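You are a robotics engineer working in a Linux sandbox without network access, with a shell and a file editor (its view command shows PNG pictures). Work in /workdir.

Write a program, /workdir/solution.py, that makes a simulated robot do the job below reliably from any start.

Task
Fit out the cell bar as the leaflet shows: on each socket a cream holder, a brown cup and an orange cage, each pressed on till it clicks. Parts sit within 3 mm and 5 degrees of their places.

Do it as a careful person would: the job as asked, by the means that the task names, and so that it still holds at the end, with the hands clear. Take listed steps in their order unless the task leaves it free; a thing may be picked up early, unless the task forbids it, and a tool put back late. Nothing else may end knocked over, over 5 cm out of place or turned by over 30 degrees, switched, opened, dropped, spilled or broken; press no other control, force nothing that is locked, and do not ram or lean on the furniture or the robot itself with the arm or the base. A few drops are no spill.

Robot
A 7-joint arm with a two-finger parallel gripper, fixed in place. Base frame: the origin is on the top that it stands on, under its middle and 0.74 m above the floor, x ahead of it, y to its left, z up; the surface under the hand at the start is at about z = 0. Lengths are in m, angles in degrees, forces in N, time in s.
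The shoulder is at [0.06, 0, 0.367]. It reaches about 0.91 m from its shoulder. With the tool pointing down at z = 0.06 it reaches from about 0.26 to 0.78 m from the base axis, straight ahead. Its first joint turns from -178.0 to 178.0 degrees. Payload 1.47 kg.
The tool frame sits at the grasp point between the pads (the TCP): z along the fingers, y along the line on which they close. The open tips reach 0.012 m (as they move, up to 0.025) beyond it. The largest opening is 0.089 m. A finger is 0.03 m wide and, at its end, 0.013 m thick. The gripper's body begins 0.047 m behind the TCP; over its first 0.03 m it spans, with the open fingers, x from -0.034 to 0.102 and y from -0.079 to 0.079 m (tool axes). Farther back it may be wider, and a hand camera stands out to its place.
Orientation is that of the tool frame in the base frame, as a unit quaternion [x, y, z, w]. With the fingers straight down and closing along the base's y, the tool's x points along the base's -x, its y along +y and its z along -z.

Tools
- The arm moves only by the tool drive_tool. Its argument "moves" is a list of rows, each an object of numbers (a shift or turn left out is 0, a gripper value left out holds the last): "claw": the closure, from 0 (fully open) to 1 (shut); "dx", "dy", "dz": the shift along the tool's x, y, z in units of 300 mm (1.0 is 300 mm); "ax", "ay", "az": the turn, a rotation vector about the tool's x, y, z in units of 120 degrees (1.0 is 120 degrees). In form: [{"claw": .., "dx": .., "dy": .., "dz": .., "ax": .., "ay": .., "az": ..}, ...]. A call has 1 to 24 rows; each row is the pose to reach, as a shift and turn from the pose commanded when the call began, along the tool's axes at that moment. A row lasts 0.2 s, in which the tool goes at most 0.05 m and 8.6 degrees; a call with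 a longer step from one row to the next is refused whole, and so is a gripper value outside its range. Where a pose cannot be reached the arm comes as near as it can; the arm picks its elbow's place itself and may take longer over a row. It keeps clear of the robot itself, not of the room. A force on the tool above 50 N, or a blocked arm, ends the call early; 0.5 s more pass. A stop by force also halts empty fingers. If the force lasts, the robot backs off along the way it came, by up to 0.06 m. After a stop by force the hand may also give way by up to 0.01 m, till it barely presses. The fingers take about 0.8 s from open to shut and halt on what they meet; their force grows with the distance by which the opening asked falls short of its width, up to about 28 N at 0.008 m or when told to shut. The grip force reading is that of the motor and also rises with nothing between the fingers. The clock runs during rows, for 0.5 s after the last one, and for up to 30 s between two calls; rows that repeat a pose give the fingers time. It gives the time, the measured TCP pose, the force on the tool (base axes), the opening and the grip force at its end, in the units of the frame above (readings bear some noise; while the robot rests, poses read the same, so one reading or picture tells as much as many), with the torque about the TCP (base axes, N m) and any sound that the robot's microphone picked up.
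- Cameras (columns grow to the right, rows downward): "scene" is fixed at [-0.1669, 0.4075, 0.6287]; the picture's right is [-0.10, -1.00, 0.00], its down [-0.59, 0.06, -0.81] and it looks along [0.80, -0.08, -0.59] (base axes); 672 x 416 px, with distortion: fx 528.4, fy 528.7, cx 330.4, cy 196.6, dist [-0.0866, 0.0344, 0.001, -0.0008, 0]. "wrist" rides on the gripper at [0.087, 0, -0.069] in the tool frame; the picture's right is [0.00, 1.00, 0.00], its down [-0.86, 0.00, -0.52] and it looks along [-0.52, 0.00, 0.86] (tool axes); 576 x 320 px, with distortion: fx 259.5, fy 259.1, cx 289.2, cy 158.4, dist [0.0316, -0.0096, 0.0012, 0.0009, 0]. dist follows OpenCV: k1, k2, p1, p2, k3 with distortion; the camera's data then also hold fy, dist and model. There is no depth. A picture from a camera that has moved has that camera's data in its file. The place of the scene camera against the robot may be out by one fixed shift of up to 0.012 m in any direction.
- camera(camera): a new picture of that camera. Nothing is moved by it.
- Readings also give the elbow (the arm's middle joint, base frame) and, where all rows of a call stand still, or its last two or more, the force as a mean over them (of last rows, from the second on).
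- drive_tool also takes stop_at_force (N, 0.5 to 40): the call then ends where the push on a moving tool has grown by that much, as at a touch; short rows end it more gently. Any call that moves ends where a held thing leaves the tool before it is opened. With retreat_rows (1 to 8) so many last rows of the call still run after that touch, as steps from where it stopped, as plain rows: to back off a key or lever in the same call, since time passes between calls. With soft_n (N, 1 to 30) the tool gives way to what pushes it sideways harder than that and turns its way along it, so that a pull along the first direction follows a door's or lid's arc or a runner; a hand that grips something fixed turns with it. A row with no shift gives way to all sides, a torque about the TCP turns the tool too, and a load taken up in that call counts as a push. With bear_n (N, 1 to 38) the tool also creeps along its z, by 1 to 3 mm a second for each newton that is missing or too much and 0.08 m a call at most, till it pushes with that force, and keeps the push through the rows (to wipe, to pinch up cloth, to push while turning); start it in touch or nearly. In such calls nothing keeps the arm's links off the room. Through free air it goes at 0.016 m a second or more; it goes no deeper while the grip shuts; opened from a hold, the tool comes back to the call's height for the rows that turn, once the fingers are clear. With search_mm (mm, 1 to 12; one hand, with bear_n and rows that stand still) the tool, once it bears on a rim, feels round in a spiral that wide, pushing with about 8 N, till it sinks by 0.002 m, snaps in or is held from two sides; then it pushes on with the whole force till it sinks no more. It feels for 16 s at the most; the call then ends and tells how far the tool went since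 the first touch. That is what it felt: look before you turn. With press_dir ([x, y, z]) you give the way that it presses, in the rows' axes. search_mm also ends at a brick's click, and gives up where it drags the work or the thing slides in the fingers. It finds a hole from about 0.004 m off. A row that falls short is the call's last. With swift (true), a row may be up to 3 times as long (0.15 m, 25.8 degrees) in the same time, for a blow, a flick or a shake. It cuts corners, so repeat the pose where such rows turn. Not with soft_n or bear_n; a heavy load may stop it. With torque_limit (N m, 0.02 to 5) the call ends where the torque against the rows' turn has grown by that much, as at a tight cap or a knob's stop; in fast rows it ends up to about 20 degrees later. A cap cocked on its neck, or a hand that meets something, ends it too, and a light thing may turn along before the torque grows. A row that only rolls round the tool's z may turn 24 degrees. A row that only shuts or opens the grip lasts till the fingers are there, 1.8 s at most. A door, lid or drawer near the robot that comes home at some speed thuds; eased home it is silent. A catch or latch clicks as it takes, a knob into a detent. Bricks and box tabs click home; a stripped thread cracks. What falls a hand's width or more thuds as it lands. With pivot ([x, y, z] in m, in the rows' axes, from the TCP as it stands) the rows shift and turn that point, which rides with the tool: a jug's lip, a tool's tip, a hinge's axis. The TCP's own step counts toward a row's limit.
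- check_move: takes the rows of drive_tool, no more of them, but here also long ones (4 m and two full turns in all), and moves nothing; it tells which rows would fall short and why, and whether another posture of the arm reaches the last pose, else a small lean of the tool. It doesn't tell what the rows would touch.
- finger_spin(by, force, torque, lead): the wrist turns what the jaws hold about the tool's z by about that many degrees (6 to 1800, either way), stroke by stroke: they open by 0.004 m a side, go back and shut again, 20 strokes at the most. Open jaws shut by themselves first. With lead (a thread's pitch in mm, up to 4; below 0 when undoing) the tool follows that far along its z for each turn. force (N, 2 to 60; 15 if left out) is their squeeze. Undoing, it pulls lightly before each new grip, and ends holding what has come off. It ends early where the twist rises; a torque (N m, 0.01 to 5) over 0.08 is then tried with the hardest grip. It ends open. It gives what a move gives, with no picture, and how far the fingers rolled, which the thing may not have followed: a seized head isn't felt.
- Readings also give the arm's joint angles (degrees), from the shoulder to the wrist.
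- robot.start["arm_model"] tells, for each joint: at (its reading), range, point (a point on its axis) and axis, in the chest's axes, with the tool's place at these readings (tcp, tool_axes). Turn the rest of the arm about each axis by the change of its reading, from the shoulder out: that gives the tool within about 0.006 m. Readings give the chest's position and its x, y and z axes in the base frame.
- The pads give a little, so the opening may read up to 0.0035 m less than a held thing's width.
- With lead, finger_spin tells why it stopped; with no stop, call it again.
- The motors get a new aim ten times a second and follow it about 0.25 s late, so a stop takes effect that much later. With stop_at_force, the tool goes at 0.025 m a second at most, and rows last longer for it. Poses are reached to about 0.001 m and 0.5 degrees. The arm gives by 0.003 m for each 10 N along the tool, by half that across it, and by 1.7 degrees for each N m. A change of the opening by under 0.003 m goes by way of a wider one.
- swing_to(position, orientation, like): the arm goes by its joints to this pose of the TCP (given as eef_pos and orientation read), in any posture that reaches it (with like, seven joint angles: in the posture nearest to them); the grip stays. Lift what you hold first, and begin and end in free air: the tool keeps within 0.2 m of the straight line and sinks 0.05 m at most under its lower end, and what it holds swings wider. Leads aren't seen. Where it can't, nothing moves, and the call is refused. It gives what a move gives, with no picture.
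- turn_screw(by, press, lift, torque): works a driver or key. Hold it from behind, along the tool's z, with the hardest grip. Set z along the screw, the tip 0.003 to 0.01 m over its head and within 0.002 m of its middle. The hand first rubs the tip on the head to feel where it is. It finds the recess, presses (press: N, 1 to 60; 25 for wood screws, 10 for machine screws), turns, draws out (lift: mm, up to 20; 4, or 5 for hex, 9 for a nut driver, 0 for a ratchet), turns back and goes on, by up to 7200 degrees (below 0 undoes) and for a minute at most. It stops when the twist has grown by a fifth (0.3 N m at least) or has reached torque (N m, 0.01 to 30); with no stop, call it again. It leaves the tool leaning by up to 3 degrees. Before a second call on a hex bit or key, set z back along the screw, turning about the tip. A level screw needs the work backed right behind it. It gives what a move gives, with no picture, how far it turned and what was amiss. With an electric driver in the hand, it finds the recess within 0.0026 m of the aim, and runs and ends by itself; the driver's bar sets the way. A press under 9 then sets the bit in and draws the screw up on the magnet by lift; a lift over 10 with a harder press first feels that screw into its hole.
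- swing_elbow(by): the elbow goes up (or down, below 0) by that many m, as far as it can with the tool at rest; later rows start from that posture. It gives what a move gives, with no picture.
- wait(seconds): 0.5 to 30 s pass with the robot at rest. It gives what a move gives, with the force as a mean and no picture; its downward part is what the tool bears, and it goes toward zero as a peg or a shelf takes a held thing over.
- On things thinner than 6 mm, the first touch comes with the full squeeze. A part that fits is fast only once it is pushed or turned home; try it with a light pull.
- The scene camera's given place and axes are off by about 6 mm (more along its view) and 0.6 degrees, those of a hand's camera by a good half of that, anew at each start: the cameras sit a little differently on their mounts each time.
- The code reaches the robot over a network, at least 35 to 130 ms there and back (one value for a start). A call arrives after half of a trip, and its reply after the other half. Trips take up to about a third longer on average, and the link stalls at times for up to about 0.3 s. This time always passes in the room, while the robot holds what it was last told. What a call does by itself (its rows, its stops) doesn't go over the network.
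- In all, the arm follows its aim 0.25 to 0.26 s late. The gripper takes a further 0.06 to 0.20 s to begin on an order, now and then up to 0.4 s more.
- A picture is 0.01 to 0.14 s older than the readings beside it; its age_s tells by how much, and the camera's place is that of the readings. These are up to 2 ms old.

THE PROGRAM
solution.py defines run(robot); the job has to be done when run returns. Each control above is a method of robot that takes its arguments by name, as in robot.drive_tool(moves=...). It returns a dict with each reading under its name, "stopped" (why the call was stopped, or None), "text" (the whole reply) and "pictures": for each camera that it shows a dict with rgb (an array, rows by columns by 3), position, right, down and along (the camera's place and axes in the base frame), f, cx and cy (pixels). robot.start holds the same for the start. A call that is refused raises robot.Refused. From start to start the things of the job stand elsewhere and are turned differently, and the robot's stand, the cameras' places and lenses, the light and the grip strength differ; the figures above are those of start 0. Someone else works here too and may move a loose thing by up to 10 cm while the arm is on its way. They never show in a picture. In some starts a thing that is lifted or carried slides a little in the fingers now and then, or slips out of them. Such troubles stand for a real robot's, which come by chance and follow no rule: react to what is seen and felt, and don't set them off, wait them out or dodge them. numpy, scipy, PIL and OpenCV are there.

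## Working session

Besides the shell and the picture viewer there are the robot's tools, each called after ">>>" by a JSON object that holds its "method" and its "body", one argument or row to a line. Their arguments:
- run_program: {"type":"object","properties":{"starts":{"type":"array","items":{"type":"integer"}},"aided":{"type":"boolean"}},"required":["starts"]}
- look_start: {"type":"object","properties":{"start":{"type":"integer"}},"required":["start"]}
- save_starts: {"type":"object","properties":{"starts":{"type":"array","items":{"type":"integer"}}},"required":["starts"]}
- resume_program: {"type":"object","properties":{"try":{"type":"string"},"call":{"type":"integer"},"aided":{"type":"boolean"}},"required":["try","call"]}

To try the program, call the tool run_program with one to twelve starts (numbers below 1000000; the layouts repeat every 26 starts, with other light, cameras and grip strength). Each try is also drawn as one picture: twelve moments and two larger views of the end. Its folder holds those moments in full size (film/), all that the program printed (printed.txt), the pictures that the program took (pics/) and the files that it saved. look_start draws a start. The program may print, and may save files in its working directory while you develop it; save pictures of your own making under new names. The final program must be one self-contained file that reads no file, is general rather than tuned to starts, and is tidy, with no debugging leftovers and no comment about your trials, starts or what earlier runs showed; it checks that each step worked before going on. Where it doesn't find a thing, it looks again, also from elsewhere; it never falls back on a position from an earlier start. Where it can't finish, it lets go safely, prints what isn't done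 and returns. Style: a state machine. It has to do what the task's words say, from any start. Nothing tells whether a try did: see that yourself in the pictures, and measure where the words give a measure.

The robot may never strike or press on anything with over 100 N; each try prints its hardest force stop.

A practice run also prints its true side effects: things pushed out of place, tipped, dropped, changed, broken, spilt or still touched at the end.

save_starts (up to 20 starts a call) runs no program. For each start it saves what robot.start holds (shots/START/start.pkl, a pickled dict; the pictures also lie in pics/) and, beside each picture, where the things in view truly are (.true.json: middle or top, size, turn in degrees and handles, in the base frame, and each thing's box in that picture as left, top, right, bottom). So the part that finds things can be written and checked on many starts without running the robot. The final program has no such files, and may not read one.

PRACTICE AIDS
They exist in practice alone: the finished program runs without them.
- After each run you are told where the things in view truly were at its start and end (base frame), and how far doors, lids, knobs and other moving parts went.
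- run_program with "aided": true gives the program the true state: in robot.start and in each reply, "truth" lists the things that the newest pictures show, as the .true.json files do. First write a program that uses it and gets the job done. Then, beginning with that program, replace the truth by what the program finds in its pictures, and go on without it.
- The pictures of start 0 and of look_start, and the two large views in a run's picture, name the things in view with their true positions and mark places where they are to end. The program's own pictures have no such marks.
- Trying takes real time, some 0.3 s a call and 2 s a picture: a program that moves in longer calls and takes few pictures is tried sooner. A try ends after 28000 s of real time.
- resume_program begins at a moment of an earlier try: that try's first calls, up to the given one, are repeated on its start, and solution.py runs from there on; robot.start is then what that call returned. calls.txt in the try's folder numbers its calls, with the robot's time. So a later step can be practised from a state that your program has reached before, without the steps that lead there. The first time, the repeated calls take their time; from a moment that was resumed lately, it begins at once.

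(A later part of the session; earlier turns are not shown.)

>>> {"method": "run_program", "body": {
  "starts": [122,123,124,125,126,127,128,129,130,131,132,133],
  "aided": false
}}

```text
start 122: the program ran to its end; ended at 465 s after 256 calls; force stops 0; side effects: none; picture: runs/050_start122/film.png
truly, at the start (base frame, m): cup holder middle [0.603, -0.177, 0.008], turned 44.0 degrees; cell cup middle [0.625, 0.109, 0.008], turned -131.0 degrees; queen cage middle [0.211, -0.04, 0.034], turned -145.0 degrees; cup holder middle [0.465, 0.114, 0.008], turned 139.0 degrees; cell cup middle [0.696, 0.082, 0.008], turned 52.0 degrees; queen cage middle [0.654, -0.066, 0.034], turned 41.0 degrees; cup holder middle [0.404, 0.081, 0.008], turned 140.0 degrees; cell cup middle [0.541, 0.107, 0.008], turned -37.0 degrees; queen cage middle [0.263, -0.133, 0.034], turned -145.0 degrees; cup holder middle [0.419, -0.169, 0.008], turned -166.0 degrees; cell cup middle [0.454, -0.192, 0.008], turned 158.0 degrees; queen cage middle [0.346, -0.185, 0.034], turned -56.0 degrees; cup holder middle [0.422, 0.146, 0.008], turned -137.0 degrees; cell cup middle [0.201, 0.102, 0.008], turned -132.0 degrees; queen cage middle [0.257, 0.05, 0.034], turned -161.0 degrees; cell bar leaflet middle [0.409, -0.355, 0.133], turned -175.0 degrees
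truly, at the end (base frame, m): queen cage middle [0.54, -0.025, 0.065], turned -125.0 degrees; queen cage middle [0.39, -0.025, 0.065], turned 23.0 degrees; queen cage middle [0.44, -0.025, 0.065], turned -115.0 degrees; queen cage middle [0.34, -0.025, 0.065], turned -25.0 degrees; queen cage middle [0.49, -0.025, 0.065], turned 180.0 degrees; cell bar leaflet middle [0.409, -0.355, 0.133], turned -175.0 degrees
All five holders, cups and cages are on.

start 123: the program ran to its end; ended at 487 s after 283 calls; force stops 0; side effects: none; picture: runs/050_start123/film.png
truly, at the start (base frame, m): cup holder middle [0.234, 0.538, 0.008], turned 73.0 degrees; cell cup middle [0.312, 0.704, 0.008], turned -139.0 degrees; queen cage middle [0.316, 0.456, 0.034], turned 53.0 degrees; cup holder middle [0.009, 0.381, 0.008], turned -116.0 degrees; cell cup middle [-0.024, 0.54, 0.008], turned 9.0 degrees; queen cage middle [0.388, 0.541, 0.034], turned -137.0 degrees; cup holder middle [0.093, 0.296, 0.008], turned 88.0 degrees; cell cup middle [0.007, 0.551, 0.008], turned 41.0 degrees; queen cage middle [0.344, 0.731, 0.034], turned -110.0 degrees; cup holder middle [0.19, 0.448, 0.008], turned -70.0 degrees; cell cup middle [-0.015, 0.469, 0.008], turned 24.0 degrees; queen cage middle [0.368, 0.619, 0.034], turned -24.0 degrees; cup holder middle [0.138, 0.665, 0.008], turned -10.0 degrees; cell cup middle [0.145, 0.367, 0.008], turned 153.0 degrees; queen cage middle [0.065, 0.559, 0.034], turned -115.0 degrees; cell bar leaflet middle [0.43, 0.34, 0.133], turned -125.0 degrees
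truly, at the end (base frame, m): queen cage middle [0.187, 0.576, 0.065], turned 74.0 degrees; queen cage middle [0.081, 0.47, 0.065], turned -109.0 degrees; queen cage middle [0.222, 0.612, 0.065], turned -119.0 degrees; queen cage middle [0.152, 0.541, 0.065], turned -4.0 degrees; queen cage middle [0.116, 0.506, 0.065], turned -95.0 degrees; cell bar leaflet middle [0.43, 0.34, 0.133], turned -125.0 degrees
TAKE: the fingers closed to 0.1 mm, but not on a loose holder
All five holders, cups and cages are on.

start 124: the program ran to its end; ended at 663 s after 414 calls; force stops 0; side effects: cell cup2 on the floor; picture: runs/050_start124/film.png
truly, at the start (base frame, m): cup holder middle [0.265, 0.067, 0.008], turned 117.0 degrees; cell cup middle [0.497, 0.073, 0.008], turned 23.0 degrees; queen cage middle [0.638, -0.072, 0.034], turned -5.0 degrees; cup holder middle [0.506, -0.109, 0.008], turned -171.0 degrees; cell cup middle [0.484, 0.041, 0.008], turned 9.0 degrees; queen cage middle [0.633, -0.123, 0.034], turned -28.0 degrees; cup holder middle [0.294, 0.124, 0.008], turned 117.0 degrees; cell cup middle [0.458, -0.101, 0.008], turned 155.0 degrees; queen cage middle [0.406, 0.076, 0.034], turned -129.0 degrees; cup holder middle [0.533, 0.05, 0.008], turned -33.0 degrees; cell cup middle [0.36, 0.135, 0.008], turned 167.0 degrees; queen cage middle [0.411, -0.123, 0.034], turned 63.0 degrees; cup holder middle [0.308, 0.04, 0.008], turned -127.0 degrees; cell cup middle [0.306, -0.194, 0.008], turned 13.0 degrees; queen cage middle [0.35, -0.137, 0.034], turned -137.0 degrees; cell bar leaflet middle [0.405, -0.363, 0.133], turned 168.0 degrees
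truly, at the end (base frame, m): cup holder middle [0.54, -0.025, 0.044], turned 51.0 degrees; cell cup middle [0.49, -0.025, 0.054], turned -82.0 degrees; queen cage middle [0.638, -0.072, 0.034], turned -5.0 degrees; cup holder middle [0.34, -0.025, 0.044], turned -41.0 degrees; queen cage middle [0.633, -0.123, 0.034], turned -28.0 degrees; cup holder middle [0.44, -0.025, 0.044], turned 87.0 degrees; cell cup middle [0.39, -0.025, 0.054], turned 172.0 degrees; queen cage middle [0.406, 0.076, 0.034], turned -129.0 degrees; cup holder middle [0.39, -0.025, 0.044], turned -43.0 degrees; cell cup middle [0.34, -0.025, 0.054], turned 137.0 degrees; queen cage middle [0.411, -0.123, 0.034], turned 63.0 degrees; cup holder middle [0.49, -0.025, 0.044], turned -167.0 degrees; cell cup middle [0.44, -0.025, 0.054], turned 53.0 degrees; queen cage middle [0.35, -0.137, 0.034], turned -137.0 degrees; cell bar leaflet middle [0.405, -0.363, 0.133], turned 168.0 degrees
CARRY: a swing was stopped: the held thing left the tool; the commanded pose is now the measured one
CARRY: the holder has slipped: the fingers are 5.5 mm apart
TAKE: the fingers closed to 0.0 mm, but not on a loose cup
No cup is to be found.
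Not done: cage 1, cage 2, cage 3, cage 4, cup 5, cage 5

start 125: the program ran to its end; ended at 504 s after 282 calls; force stops 0; side effects: none; picture: runs/050_start125/film.png
truly, at the start (base frame, m): cup holder middle [0.764, 0.27, 0.008], turned -140.0 degrees; cell cup middle [0.801, 0.37, 0.008], turned 21.0 degrees; queen cage middle [0.277, 0.157, 0.034], turned -43.0 degrees; cup holder middle [0.248, 0.346, 0.008], turned 43.0 degrees; cell cup middle [0.356, 0.36, 0.008], turned 116.0 degrees; queen cage middle [0.657, 0.127, 0.034], turned 19.0 degrees; cup holder middle [0.608, 0.407, 0.008], turned 74.0 degrees; cell cup middle [0.44, 0.423, 0.008], turned -64.0 degrees; queen cage middle [0.549, 0.409, 0.034], turned 13.0 degrees; cup holder middle [0.331, 0.183, 0.008], turned -94.0 degrees; cell cup middle [0.288, 0.363, 0.008], turned 128.0 degrees; queen cage middle [0.467, 0.218, 0.034], turned -148.0 degrees; cup holder middle [0.46, 0.366, 0.008], turned -44.0 degrees; cell cup middle [0.389, 0.385, 0.008], turned -88.0 degrees; queen cage middle [0.491, 0.138, 0.034], turned 155.0 degrees; cell bar leaflet middle [0.545, -0.032, 0.133], turned 174.0 degrees
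truly, at the end (base frame, m): queen cage middle [0.59, 0.275, 0.065], turned -54.0 degrees; cup holder middle [0.44, 0.275, 0.044], turned 13.0 degrees; queen cage middle [0.54, 0.275, 0.065], turned 38.0 degrees; cup holder middle [0.49, 0.275, 0.044], turned 74.0 degrees; queen cage middle [0.39, 0.275, 0.065], turned 14.0 degrees; cup holder middle [0.54, 0.275, 0.044], turned -104.0 degrees; queen cage middle [0.44, 0.275, 0.065], turned -76.0 degrees; cup holder middle [0.39, 0.275, 0.044], turned 36.0 degrees; queen cage middle [0.49, 0.275, 0.065], turned 164.0 degrees; cell bar leaflet middle [0.545, -0.032, 0.133], turned 174.0 degrees
All five holders, cups and cages are on.

start 126: the program ran to its end; ended at 465 s after 256 calls; force stops 0; side effects: none; picture: runs/050_start126/film.png
truly, at the start (base frame, m): cup holder middle [0.604, 0.036, 0.008], turned -18.0 degrees; cell cup middle [0.651, 0.052, 0.008], turned -2.0 degrees; queen cage middle [0.387, -0.172, 0.034], turned -154.0 degrees; cup holder middle [0.528, -0.17, 0.008], turned 31.0 degrees; cell cup middle [0.553, -0.257, 0.008], turned 99.0 degrees; queen cage middle [0.37, 0.049, 0.034], turned 75.0 degrees; cup holder middle [0.677, -0.119, 0.008], turned -39.0 degrees; cell cup middle [0.326, -0.001, 0.008], turned -162.0 degrees; queen cage middle [0.434, 0.012, 0.034], turned 61.0 degrees; cup holder middle [0.251, -0.169, 0.008], turned -123.0 degrees; cell cup middle [0.676, -0.021, 0.008], turned -172.0 degrees; queen cage middle [0.535, 0.005, 0.034], turned 157.0 degrees; cup holder middle [0.52, 0.06, 0.008], turned -175.0 degrees; cell cup middle [0.445, 0.053, 0.008], turned -63.0 degrees; queen cage middle [0.449, -0.196, 0.034], turned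 -167.0 degrees; cell bar leaflet middle [0.516, -0.413, 0.133], turned -177.0 degrees
truly, at the end (base frame, m): queen cage middle [0.49, -0.075, 0.065], turned -145.0 degrees; queen cage middle [0.44, -0.075, 0.065], turned 55.0 degrees; queen cage middle [0.54, -0.075, 0.065], turned 41.0 degrees; queen cage middle [0.34, -0.075, 0.065], turned 136.0 degrees; queen cage middle [0.39, -0.075, 0.065], turned -167.0 degrees; cell bar leaflet middle [0.516, -0.413, 0.133], turned -177.0 degrees
All five holders, cups and cages are on.

start 127: the program ran to its end; ended at 460 s after 255 calls; force stops 0; side effects: none; picture: runs/050_start127/film.png
truly, at the start (base frame, m): cup holder middle [0.609, -0.066, 0.008], turned 20.0 degrees; cell cup middle [0.366, -0.04, 0.008], turned -81.0 degrees; queen cage middle [0.612, 0.136, 0.034], turned -110.0 degrees; cup holder middle [0.424, 0.12, 0.008], turned -56.0 degrees; cell cup middle [0.544, 0.158, 0.008], turned -174.0 degrees; queen cage middle [0.321, -0.029, 0.034], turned 92.0 degrees; cup holder middle [0.419, -0.062, 0.008], turned -95.0 degrees; cell cup middle [0.402, 0.172, 0.008], turned 173.0 degrees; queen cage middle [0.461, -0.143, 0.034], turned 115.0 degrees; cup holder middle [0.292, 0.101, 0.008], turned 63.0 degrees; cell cup middle [0.485, 0.134, 0.008], turned 133.0 degrees; queen cage middle [0.278, -0.135, 0.034], turned -39.0 degrees; cup holder middle [0.354, 0.148, 0.008], turned -78.0 degrees; cell cup middle [0.325, -0.072, 0.008], turned -60.0 degrees; queen cage middle [0.393, -0.106, 0.034], turned -75.0 degrees; cell bar leaflet middle [0.432, -0.317, 0.133], turned -171.0 degrees
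truly, at the end (base frame, m): queen cage middle [0.29, 0.025, 0.065], turned 111.0 degrees; queen cage middle [0.49, 0.025, 0.065], turned 132.0 degrees; queen cage middle [0.34, 0.025, 0.065], turned 125.0 degrees; queen cage middle [0.44, 0.025, 0.065], turned -9.0 degrees; queen cage middle [0.39, 0.025, 0.065], turned -55.0 degrees; cell bar leaflet middle [0.432, -0.317, 0.133], turned -171.0 degrees
All five holders, cups and cages are on.

start 128: the program ran to its end; ended at 547 s after 324 calls; force stops 0; side effects: none; picture: runs/050_start128/film.png
truly, at the start (base frame, m): cup holder middle [0.42, -0.011, 0.008], turned 80.0 degrees; cell cup middle [0.495, -0.008, 0.008], turned -60.0 degrees; queen cage middle [0.6, 0.179, 0.034], turned 169.0 degrees; cup holder middle [0.287, 0.171, 0.008], turned 177.0 degrees; cell cup middle [0.453, 0.139, 0.008], turned 14.0 degrees; queen cage middle [0.305, -0.083, 0.034], turned -80.0 degrees; cup holder middle [0.43, 0.223, 0.008], turned -9.0 degrees; cell cup middle [0.436, -0.083, 0.008], turned -17.0 degrees; queen cage middle [0.326, 0.125, 0.034], turned 37.0 degrees; cup holder middle [0.344, -0.014, 0.008], turned -136.0 degrees; cell cup middle [0.408, 0.141, 0.008], turned 33.0 degrees; queen cage middle [0.199, 0.134, 0.034], turned 150.0 degrees; cup holder middle [0.485, 0.188, 0.008], turned 66.0 degrees; cell cup middle [0.202, -0.035, 0.008], turned 123.0 degrees; queen cage middle [0.333, 0.195, 0.034], turned -8.0 degrees; cell bar leaflet middle [0.446, -0.247, 0.133], turned 173.0 degrees
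truly, at the end (base frame, m): queen cage middle [0.34, 0.075, 0.065], turned 173.0 degrees; queen cage middle [0.49, 0.075, 0.065], turned -47.0 degrees; queen cage middle [0.39, 0.075, 0.065], turned 106.0 degrees; queen cage middle [0.54, 0.075, 0.065], turned -163.0 degrees; queen cage middle [0.44, 0.075, 0.065], turned -28.0 degrees; cell bar leaflet middle [0.446, -0.247, 0.133], turned 173.0 degrees
TAKE: the fingers closed to 0.0 mm, but not on a loose cup
CARRY: a swing was stopped: the held thing left the tool; the commanded pose is now the measured one
All five holders, cups and cages are on.

start 129: the program ran to its end; ended at 448 s after 253 calls; force stops 0; side effects: none; picture: runs/050_start129/film.png
truly, at the start (base frame, m): cup holder middle [0.354, -0.028, 0.008], turned -6.0 degrees; cell cup middle [0.274, -0.106, 0.008], turned -10.0 degrees; queen cage middle [0.64, 0.077, 0.034], turned -172.0 degrees; cup holder middle [0.395, -0.126, 0.008], turned -64.0 degrees; cell cup middle [0.542, -0.114, 0.008], turned 177.0 degrees; queen cage middle [0.249, -0.147, 0.034], turned -81.0 degrees; cup holder middle [0.575, 0.161, 0.008], turned 151.0 degrees; cell cup middle [0.315, 0.208, 0.008], turned 94.0 degrees; queen cage middle [0.39, -0.076, 0.034], turned -83.0 degrees; cup holder middle [0.493, 0.129, 0.008], turned -173.0 degrees; queen cage middle [0.573, -0.058, 0.034], turned 63.0 degrees; cup holder middle [0.27, 0.157, 0.008], turned 42.0 degrees; cell cup middle [0.418, 0.159, 0.008], turned 39.0 degrees; queen cage middle [0.403, 0.114, 0.034], turned 140.0 degrees; cell bar leaflet middle [0.55, -0.288, 0.133], turned -170.0 degrees
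truly, at the end (base frame, m): queen cage middle [0.44, 0.025, 0.065], turned -173.0 degrees; queen cage middle [0.54, 0.025, 0.065], turned -42.0 degrees; queen cage middle [0.39, 0.025, 0.065], turned 16.0 degrees; queen cage middle [0.34, 0.025, 0.065], turned 74.0 degrees; queen cage middle [0.49, 0.025, 0.065], turned 139.0 degrees; cell bar leaflet middle [0.55, -0.288, 0.133], turned -170.0 degrees
All five holders, cups and cages are on.

start 130: the program ran to its end; ended at 451 s after 259 calls; force stops 0; side effects: none; picture: runs/050_start130/film.png
truly, at the start (base frame, m): cup holder middle [0.545, 0.38, 0.008], turned -24.0 degrees; cell cup middle [0.585, 0.393, 0.008], turned 147.0 degrees; queen cage middle [0.468, 0.134, 0.034], turned 178.0 degrees; cup holder middle [0.549, 0.428, 0.008], turned -23.0 degrees; cell cup middle [0.586, 0.333, 0.008], turned -85.0 degrees; queen cage middle [0.639, 0.41, 0.034], turned 154.0 degrees; cup holder middle [0.708, 0.154, 0.008], turned 67.0 degrees; cell cup middle [0.37, 0.38, 0.008], turned -106.0 degrees; queen cage middle [0.709, 0.233, 0.034], turned -163.0 degrees; cup holder middle [0.412, 0.351, 0.008], turned 153.0 degrees; cell cup middle [0.337, 0.17, 0.008], turned 132.0 degrees; queen cage middle [0.402, 0.225, 0.034], turned -94.0 degrees; cup holder middle [0.31, 0.398, 0.008], turned -125.0 degrees; cell cup middle [0.468, 0.358, 0.008], turned 25.0 degrees; queen cage middle [0.38, 0.141, 0.034], turned -126.0 degrees
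truly, at the end (base frame, m): queen cage middle [0.54, 0.275, 0.065], turned -164.0 degrees; queen cage middle [0.49, 0.275, 0.065], turned 164.0 degrees; queen cage middle [0.44, 0.275, 0.065], turned -134.0 degrees; queen cage middle [0.59, 0.275, 0.065], turned -154.0 degrees; queen cage middle [0.39, 0.275, 0.065], turned -105.0 degrees; cell bar leaflet middle [0.573, -0.059, 0.133], turned -172.0 degrees
All five holders, cups and cages are on.

start 131: the program ran to its end; ended at 444 s after 254 calls; force stops 0; side effects: none; picture: runs/050_start131/film.png
truly, at the start (base frame, m): cup holder middle [0.727, 0.408, 0.008], turned -29.0 degrees; cell cup middle [0.504, 0.346, 0.008], turned -90.0 degrees; queen cage middle [0.575, 0.421, 0.034], turned -47.0 degrees; cup holder middle [0.712, 0.223, 0.008], turned -45.0 degrees; cell cup middle [0.694, 0.358, 0.008], turned -71.0 degrees; queen cage middle [0.477, 0.176, 0.034], turned -67.0 degrees; cup holder middle [0.536, 0.195, 0.008], turned 75.0 degrees; cell cup middle [0.552, 0.362, 0.008], turned 153.0 degrees; queen cage middle [0.776, 0.253, 0.034], turned 101.0 degrees; cup holder middle [0.625, 0.203, 0.008], turned -37.0 degrees; cell cup middle [0.514, 0.379, 0.008], turned 39.0 degrees; queen cage middle [0.347, 0.165, 0.034], turned 172.0 degrees; cup holder middle [0.31, 0.397, 0.008], turned -84.0 degrees; cell cup middle [0.418, 0.39, 0.008], turned 80.0 degrees; queen cage middle [0.358, 0.409, 0.034], turned -47.0 degrees; cell bar leaflet middle [0.401, -0.032, 0.133], turned -166.0 degrees
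truly, at the end (base frame, m): queen cage middle [0.49, 0.275, 0.065], turned -57.0 degrees; queen cage middle [0.54, 0.275, 0.065], turned -56.0 degrees; queen cage middle [0.59, 0.275, 0.065], turned 61.0 degrees; queen cage middle [0.44, 0.275, 0.065], turned -160.0 degrees; queen cage middle [0.39, 0.275, 0.065], turned -58.0 degrees; cell bar leaflet middle [0.401, -0.032, 0.133], turned -166.0 degrees
All five holders, cups and cages are on.

start 132: the program ran to its end; ended at 519 s after 271 calls; force stops 0; side effects: none; picture: runs/050_start132/film.png
truly, at the start (base frame, m): cup holder middle [0.4, -0.165, 0.008], turned 106.0 degrees; cell cup middle [0.542, -0.171, 0.008], turned 106.0 degrees; queen cage middle [0.566, 0.072, 0.034], turned 57.0 degrees; cup holder middle [0.544, -0.11, 0.008], turned -92.0 degrees; cell cup middle [0.461, 0.071, 0.008], turned 21.0 degrees; queen cage middle [0.383, -0.078, 0.034], turned 127.0 degrees; cup holder middle [0.274, 0.097, 0.008], turned 162.0 degrees; cell cup middle [0.27, 0.049, 0.008], turned 110.0 degrees; queen cage middle [0.458, -0.168, 0.034], turned 171.0 degrees; cup holder middle [0.352, -0.166, 0.008], turned -96.0 degrees; cell cup middle [0.322, -0.091, 0.008], turned -133.0 degrees; queen cage middle [0.388, 0.068, 0.034], turned 132.0 degrees; cup holder middle [0.332, 0.102, 0.008], turned 99.0 degrees; cell cup middle [0.193, 0.11, 0.008], turned -166.0 degrees; queen cage middle [0.29, -0.188, 0.034], turned 171.0 degrees; cell bar leaflet middle [0.411, -0.333, 0.133], turned -180.0 degrees
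truly, at the end (base frame, m): queen cage middle [0.24, -0.025, 0.065], turned -24.0 degrees; queen cage middle [0.44, -0.025, 0.065], turned 76.0 degrees; queen cage middle [0.39, -0.025, 0.065], turned -110.0 degrees; queen cage middle [0.34, -0.025, 0.065], turned 113.0 degrees; queen cage middle [0.29, -0.025, 0.065], turned -160.0 degrees; cell bar leaflet middle [0.411, -0.333, 0.133], turned -180.0 degrees
TAKE: the fingers closed to 0.1 mm, but not on a loose holder
All five holders, cups and cages are on.

start 133: the program ran to its end; ended at 487 s after 281 calls; force stops 0; side effects: none; picture: runs/050_start133/film.png
truly, at the start (base frame, m): cup holder middle [0.38, -0.66, 0.008], turned -177.0 degrees; cell cup middle [0.135, -0.462, 0.008], turned -3.0 degrees; queen cage middle [0.097, -0.665, 0.034], turned -62.0 degrees; cup holder middle [0.335, -0.625, 0.008], turned -132.0 degrees; cell cup middle [0.239, -0.186, 0.008], turned -106.0 degrees; queen cage middle [0.317, -0.359, 0.034], turned 66.0 degrees; cup holder middle [0.347, -0.539, 0.008], turned -141.0 degrees; cell cup middle [0.263, -0.711, 0.008], turned 151.0 degrees; queen cage middle [0.201, -0.211, 0.034], turned -93.0 degrees; cup holder middle [0.36, -0.49, 0.008], turned -154.0 degrees; cell cup middle [0.098, -0.489, 0.008], turned -171.0 degrees; queen cage middle [0.071, -0.403, 0.034], turned 80.0 degrees; cup holder middle [0.095, -0.194, 0.008], turned 89.0 degrees; cell cup middle [0.31, -0.434, 0.008], turned -139.0 degrees; queen cage middle [0.389, -0.348, 0.034], turned -32.0 degrees
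truly, at the end (base frame, m): queen cage middle [0.225, -0.44, 0.065], turned -43.0 degrees; queen cage middle [0.225, -0.39, 0.065], turned 86.0 degrees; queen cage middle [0.225, -0.54, 0.065], turned -114.0 degrees; queen cage middle [0.225, -0.34, 0.065], turned 101.0 degrees; queen cage middle [0.225, -0.49, 0.065], turned -51.0 degrees; cell bar leaflet middle [-0.103, -0.406, 0.133], turned 89.0 degrees
TAKE: the fingers closed to 0.0 mm, but not on a loose holder
All five holders, cups and cages are on.
```

View /workdir/runs/050_start124/film.png

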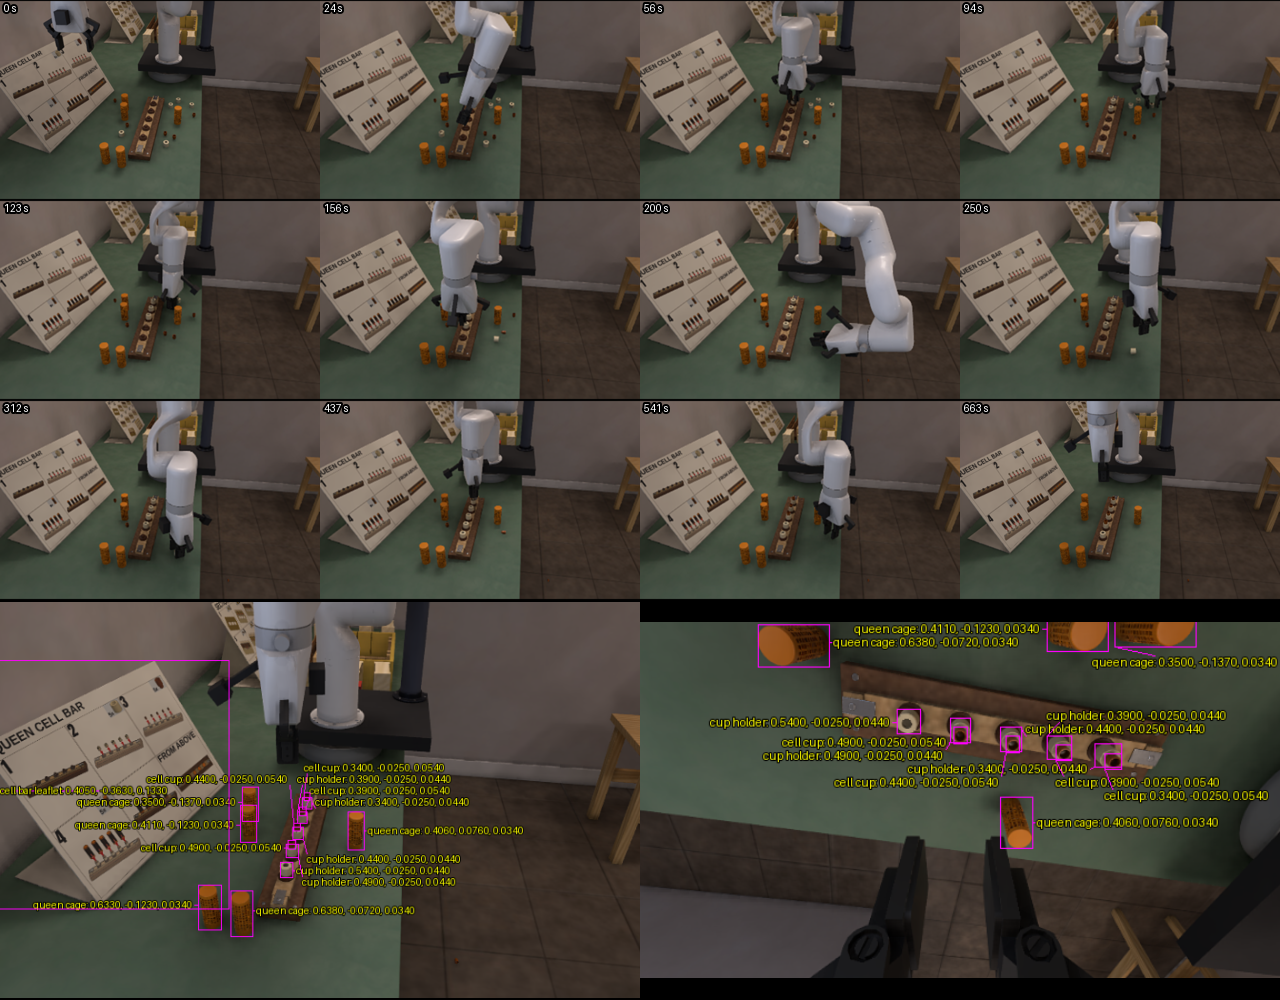

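```bash
cd /workdir; awk '{k=substr($4,1,1); if($4=="camera")k="C"; if($4=="swing_to")k="S"; if($4=="wait")k="W"; if($4=="drive_tool")k="d"; printf "%s", k; if(NR%100==0) printf "\n"}' runs/050_start124/calls.txt; echo; paste <(grep camera runs/050_start124/calls.txt | cut -d' ' -f1,2) <(ls runs/050_start124/pics/*.png | grep -v 000_ | xargs -n1 basename | cut -c1-3) | tr '\n\t' ';:'
```

```text
dCSSCSCSCSCSCSCSCSCdSCdddddSdddddddSCdddddSdddddddSCdddddSdddddddSCdddddSdddddddSCddddSWdSdCSCSCSCSC
SCdSCdddddSSdddddddSSdCSCSCSCdSCdddddWdSdddddddSdCSCSCSCdSCdddddSSdddddddSSdCSCSCSCdSCdddddSdddddddS
dCSCSCSCSCSCSCSCSCSCSCSCSCSCSCSCSCSCSCSCSCSCSSCSCSCSCSCSCdSCdddddSdddddddSCdddddSdddddddSCdddddSdddd
dddSCdddddSSddddddSSdCSCSCSCdSCdddddWddSdCSCSCSCSCSCSCSCSCSCSCSCSCSCSCSCSCSCSCSCSCSCSSCSCSCSCSCSCdSC
dddddSdddddddd
2 1.0:002;5 4.9:005;7 7.8:008;9 10.7:010;11 12.7:012;13 16.6:015;15 18.4:017;17 23.9:020;19 25.7:022;22 35.6:026;37 63.5:045;52 89.1:064;67 115.9:083;82 142.8:101;92 161.5:113;94 167.0:116;96 169.0:118;98 171.8:120;100 173.9:122;102 176.5:125;105 184.1:128;123 213.9:149;125 216.3:151;127 218.5:153;129 220.9:155;132 225.2:159;150 254.4:179;152 256.8:181;154 259.7:183;156 262.1:185;159 266.0:189;177 296.6:209;179 299.2:211;181 301.4:213;183 303.8:215;186 307.9:218;202 337.0:236;204 342.5:238;206 344.1:240;208 347.0:242;210 349.1:245;212 351.9:247;214 354.2:249;216 358.3:251;218 360.6:253;220 365.2:255;222 367.0:257;224 370.1:260;226 371.8:262;228 375.6:264;230 377.4:266;232 379.8:268;234 381.8:270;236 385.4:272;238 387.7:274;240 389.4:276;242 393.1:279;244 399.4:281;247 403.8:284;249 407.1:286;251 409.9:288;253 411.5:290;255 415.2:293;257 418.3:295;260 423.9:298;275 447.5:314;290 469.7:330;305 494.2:346;322 525.7:364;324 528.2:366;326 530.3:368;328 533.1:370;331 536.7:373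;342 553.0:385;344 558.5:387;346 560.1:389;348 562.8:391;350 565.0:393;352 567.2:395;354 570.1:398;356 574.3:400;358 576.6:402;360 581.2:404;362 582.9:406;364 585.9:408;366 588.3:410;368 592.9:412;370 594.7:414;372 597.0:416;374 599.0:418;376 602.5:421;378 604.8:423;380 606.5:425;382 610.1:427;384 616.4:429;387 620.9:432;389 624.2:434;391 627.0:436;393 628.6:438;395 631.5:440;397 634.7:443;400 639.3:446;
```

```bash
cd /workdir && python3 - <<'E'
import cv2, numpy as np
def mont(run, names, out, cols=3):
    ims=[]
    for n in names:
        im=cv2.imread(f'runs/{run}/pics/{n:03d}_wrist.png')
        cv2.putText(im,str(n),(5,20),0,0.7,(0,255,255),2)
        ims.append(im)
    while len(ims)%cols: ims.append(np.zeros_like(ims[0]))
    cv2.imwrite(out,np.vstack([np.hstack(ims[i:i+cols]) for i in range(0,len(ims),cols)]))
mont('050_start124',[101,116,128,149,159,179,189,218,236,346,373,385],'/tmp/m124.png')
E
sed -n '330,343p;398,414p' runs/050_start124/calls.txt | tr '\n' ';'
```

```text
330 536.6 s swing_to;331 536.7 s camera;332 540.7 s drive_tool;333 541.7 s drive_tool;334 542.6 s drive_tool;335 543.8 s drive_tool;336 545.0 s drive_tool;337 547.5 s wait;338 548.5 s drive_tool;339 550.2 s drive_tool;340 551.6 s swing_to;341 552.9 s drive_tool;342 553.0 s camera;343 558.4 s swing_to;398 636.7 s drive_tool;399 639.2 s swing_to;400 639.3 s camera;401 643.4 s drive_tool;402 644.4 s drive_tool;403 645.3 s drive_tool;404 646.5 s drive_tool;405 648.2 s drive_tool;406 650.3 s swing_to;407 652.6 s drive_tool;408 653.6 s drive_tool;409 654.5 s drive_tool;410 656.8 s drive_tool;411 658.4 s drive_tool;412 660.0 s drive_tool;413 661.3 s drive_tool;414 662.8 s drive_tool;
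```

View /tmp/m124.png

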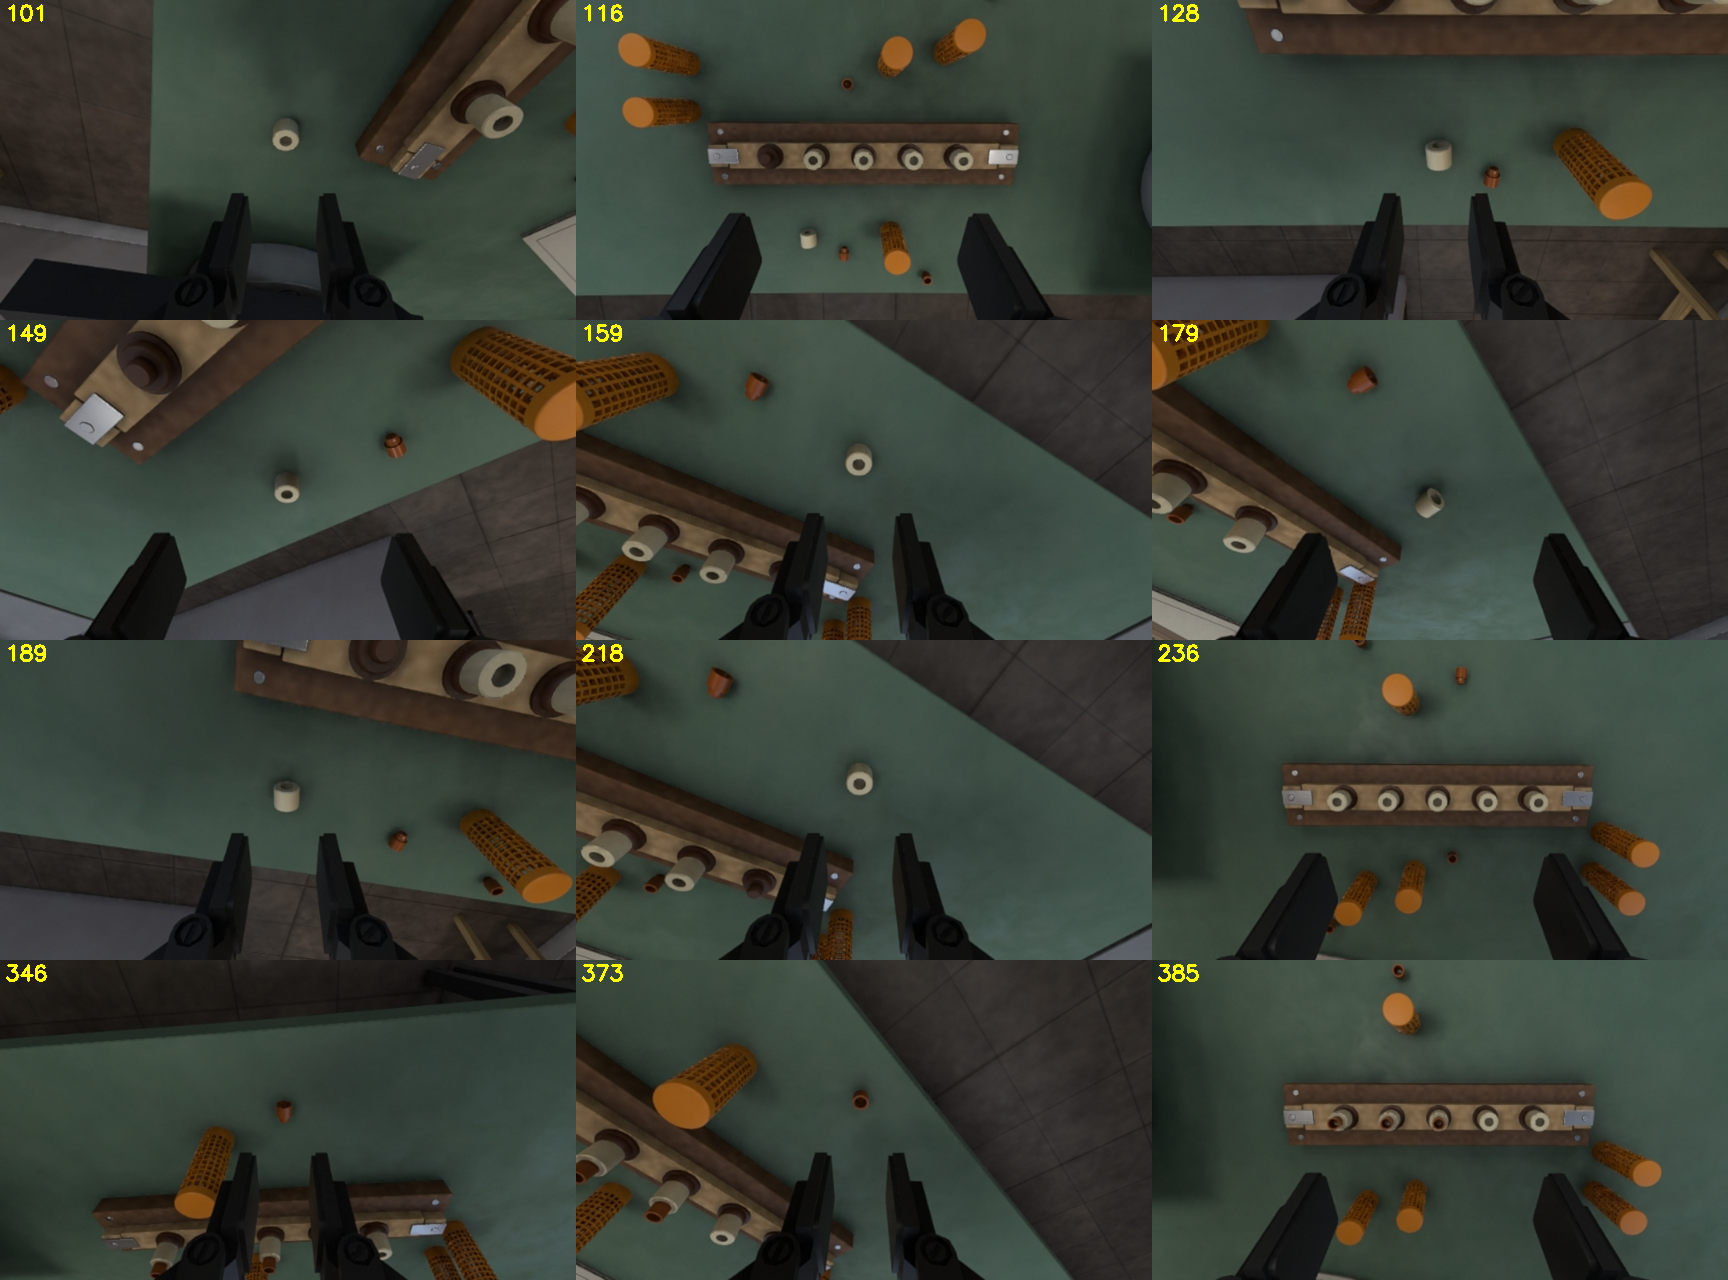

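```bash
cd /workdir && python3 - <<'E'
import cv2, numpy as np, glob
ims=[]
for s in range(122,134):
    if s==124: continue
    im=cv2.imread(sorted(glob.glob(f'runs/050_start{s}/pics/*_wrist.png'))[-1])[70:250,88:488]
    im=np.ascontiguousarray(im); cv2.putText(im,str(s),(5,20),0,0.7,(0,255,255),2); ims.append(im)
ims.append(ims[0]*0)
cv2.imwrite('/tmp/ends.png',np.vstack([np.hstack(ims[i:i+3]) for i in range(0,12,3)]))
E
cmp solution.py runs/050_start133/solution.py && echo "solution.py is the tested file"; grep -niE "truth|pickle|open\(|debug|todo|start [0-9]|earlier|trial|runs?/" solution.py; python3 -m pyflakes solution.py 2>&1 | head -3
```

```text
solution.py is the tested file
175:    def in_the_open(self):
669:        rows, columns = np.nonzero(core & view.in_the_open())
python3.13: No module named pyflakes
```

View /tmp/ends.png

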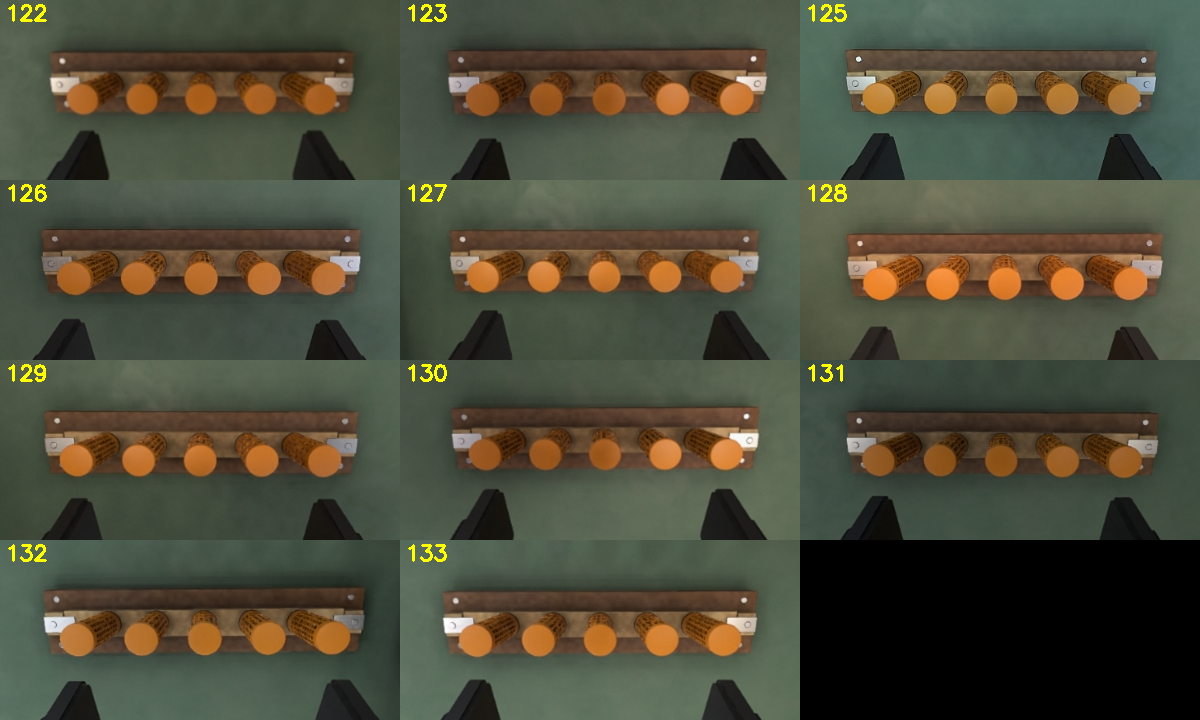

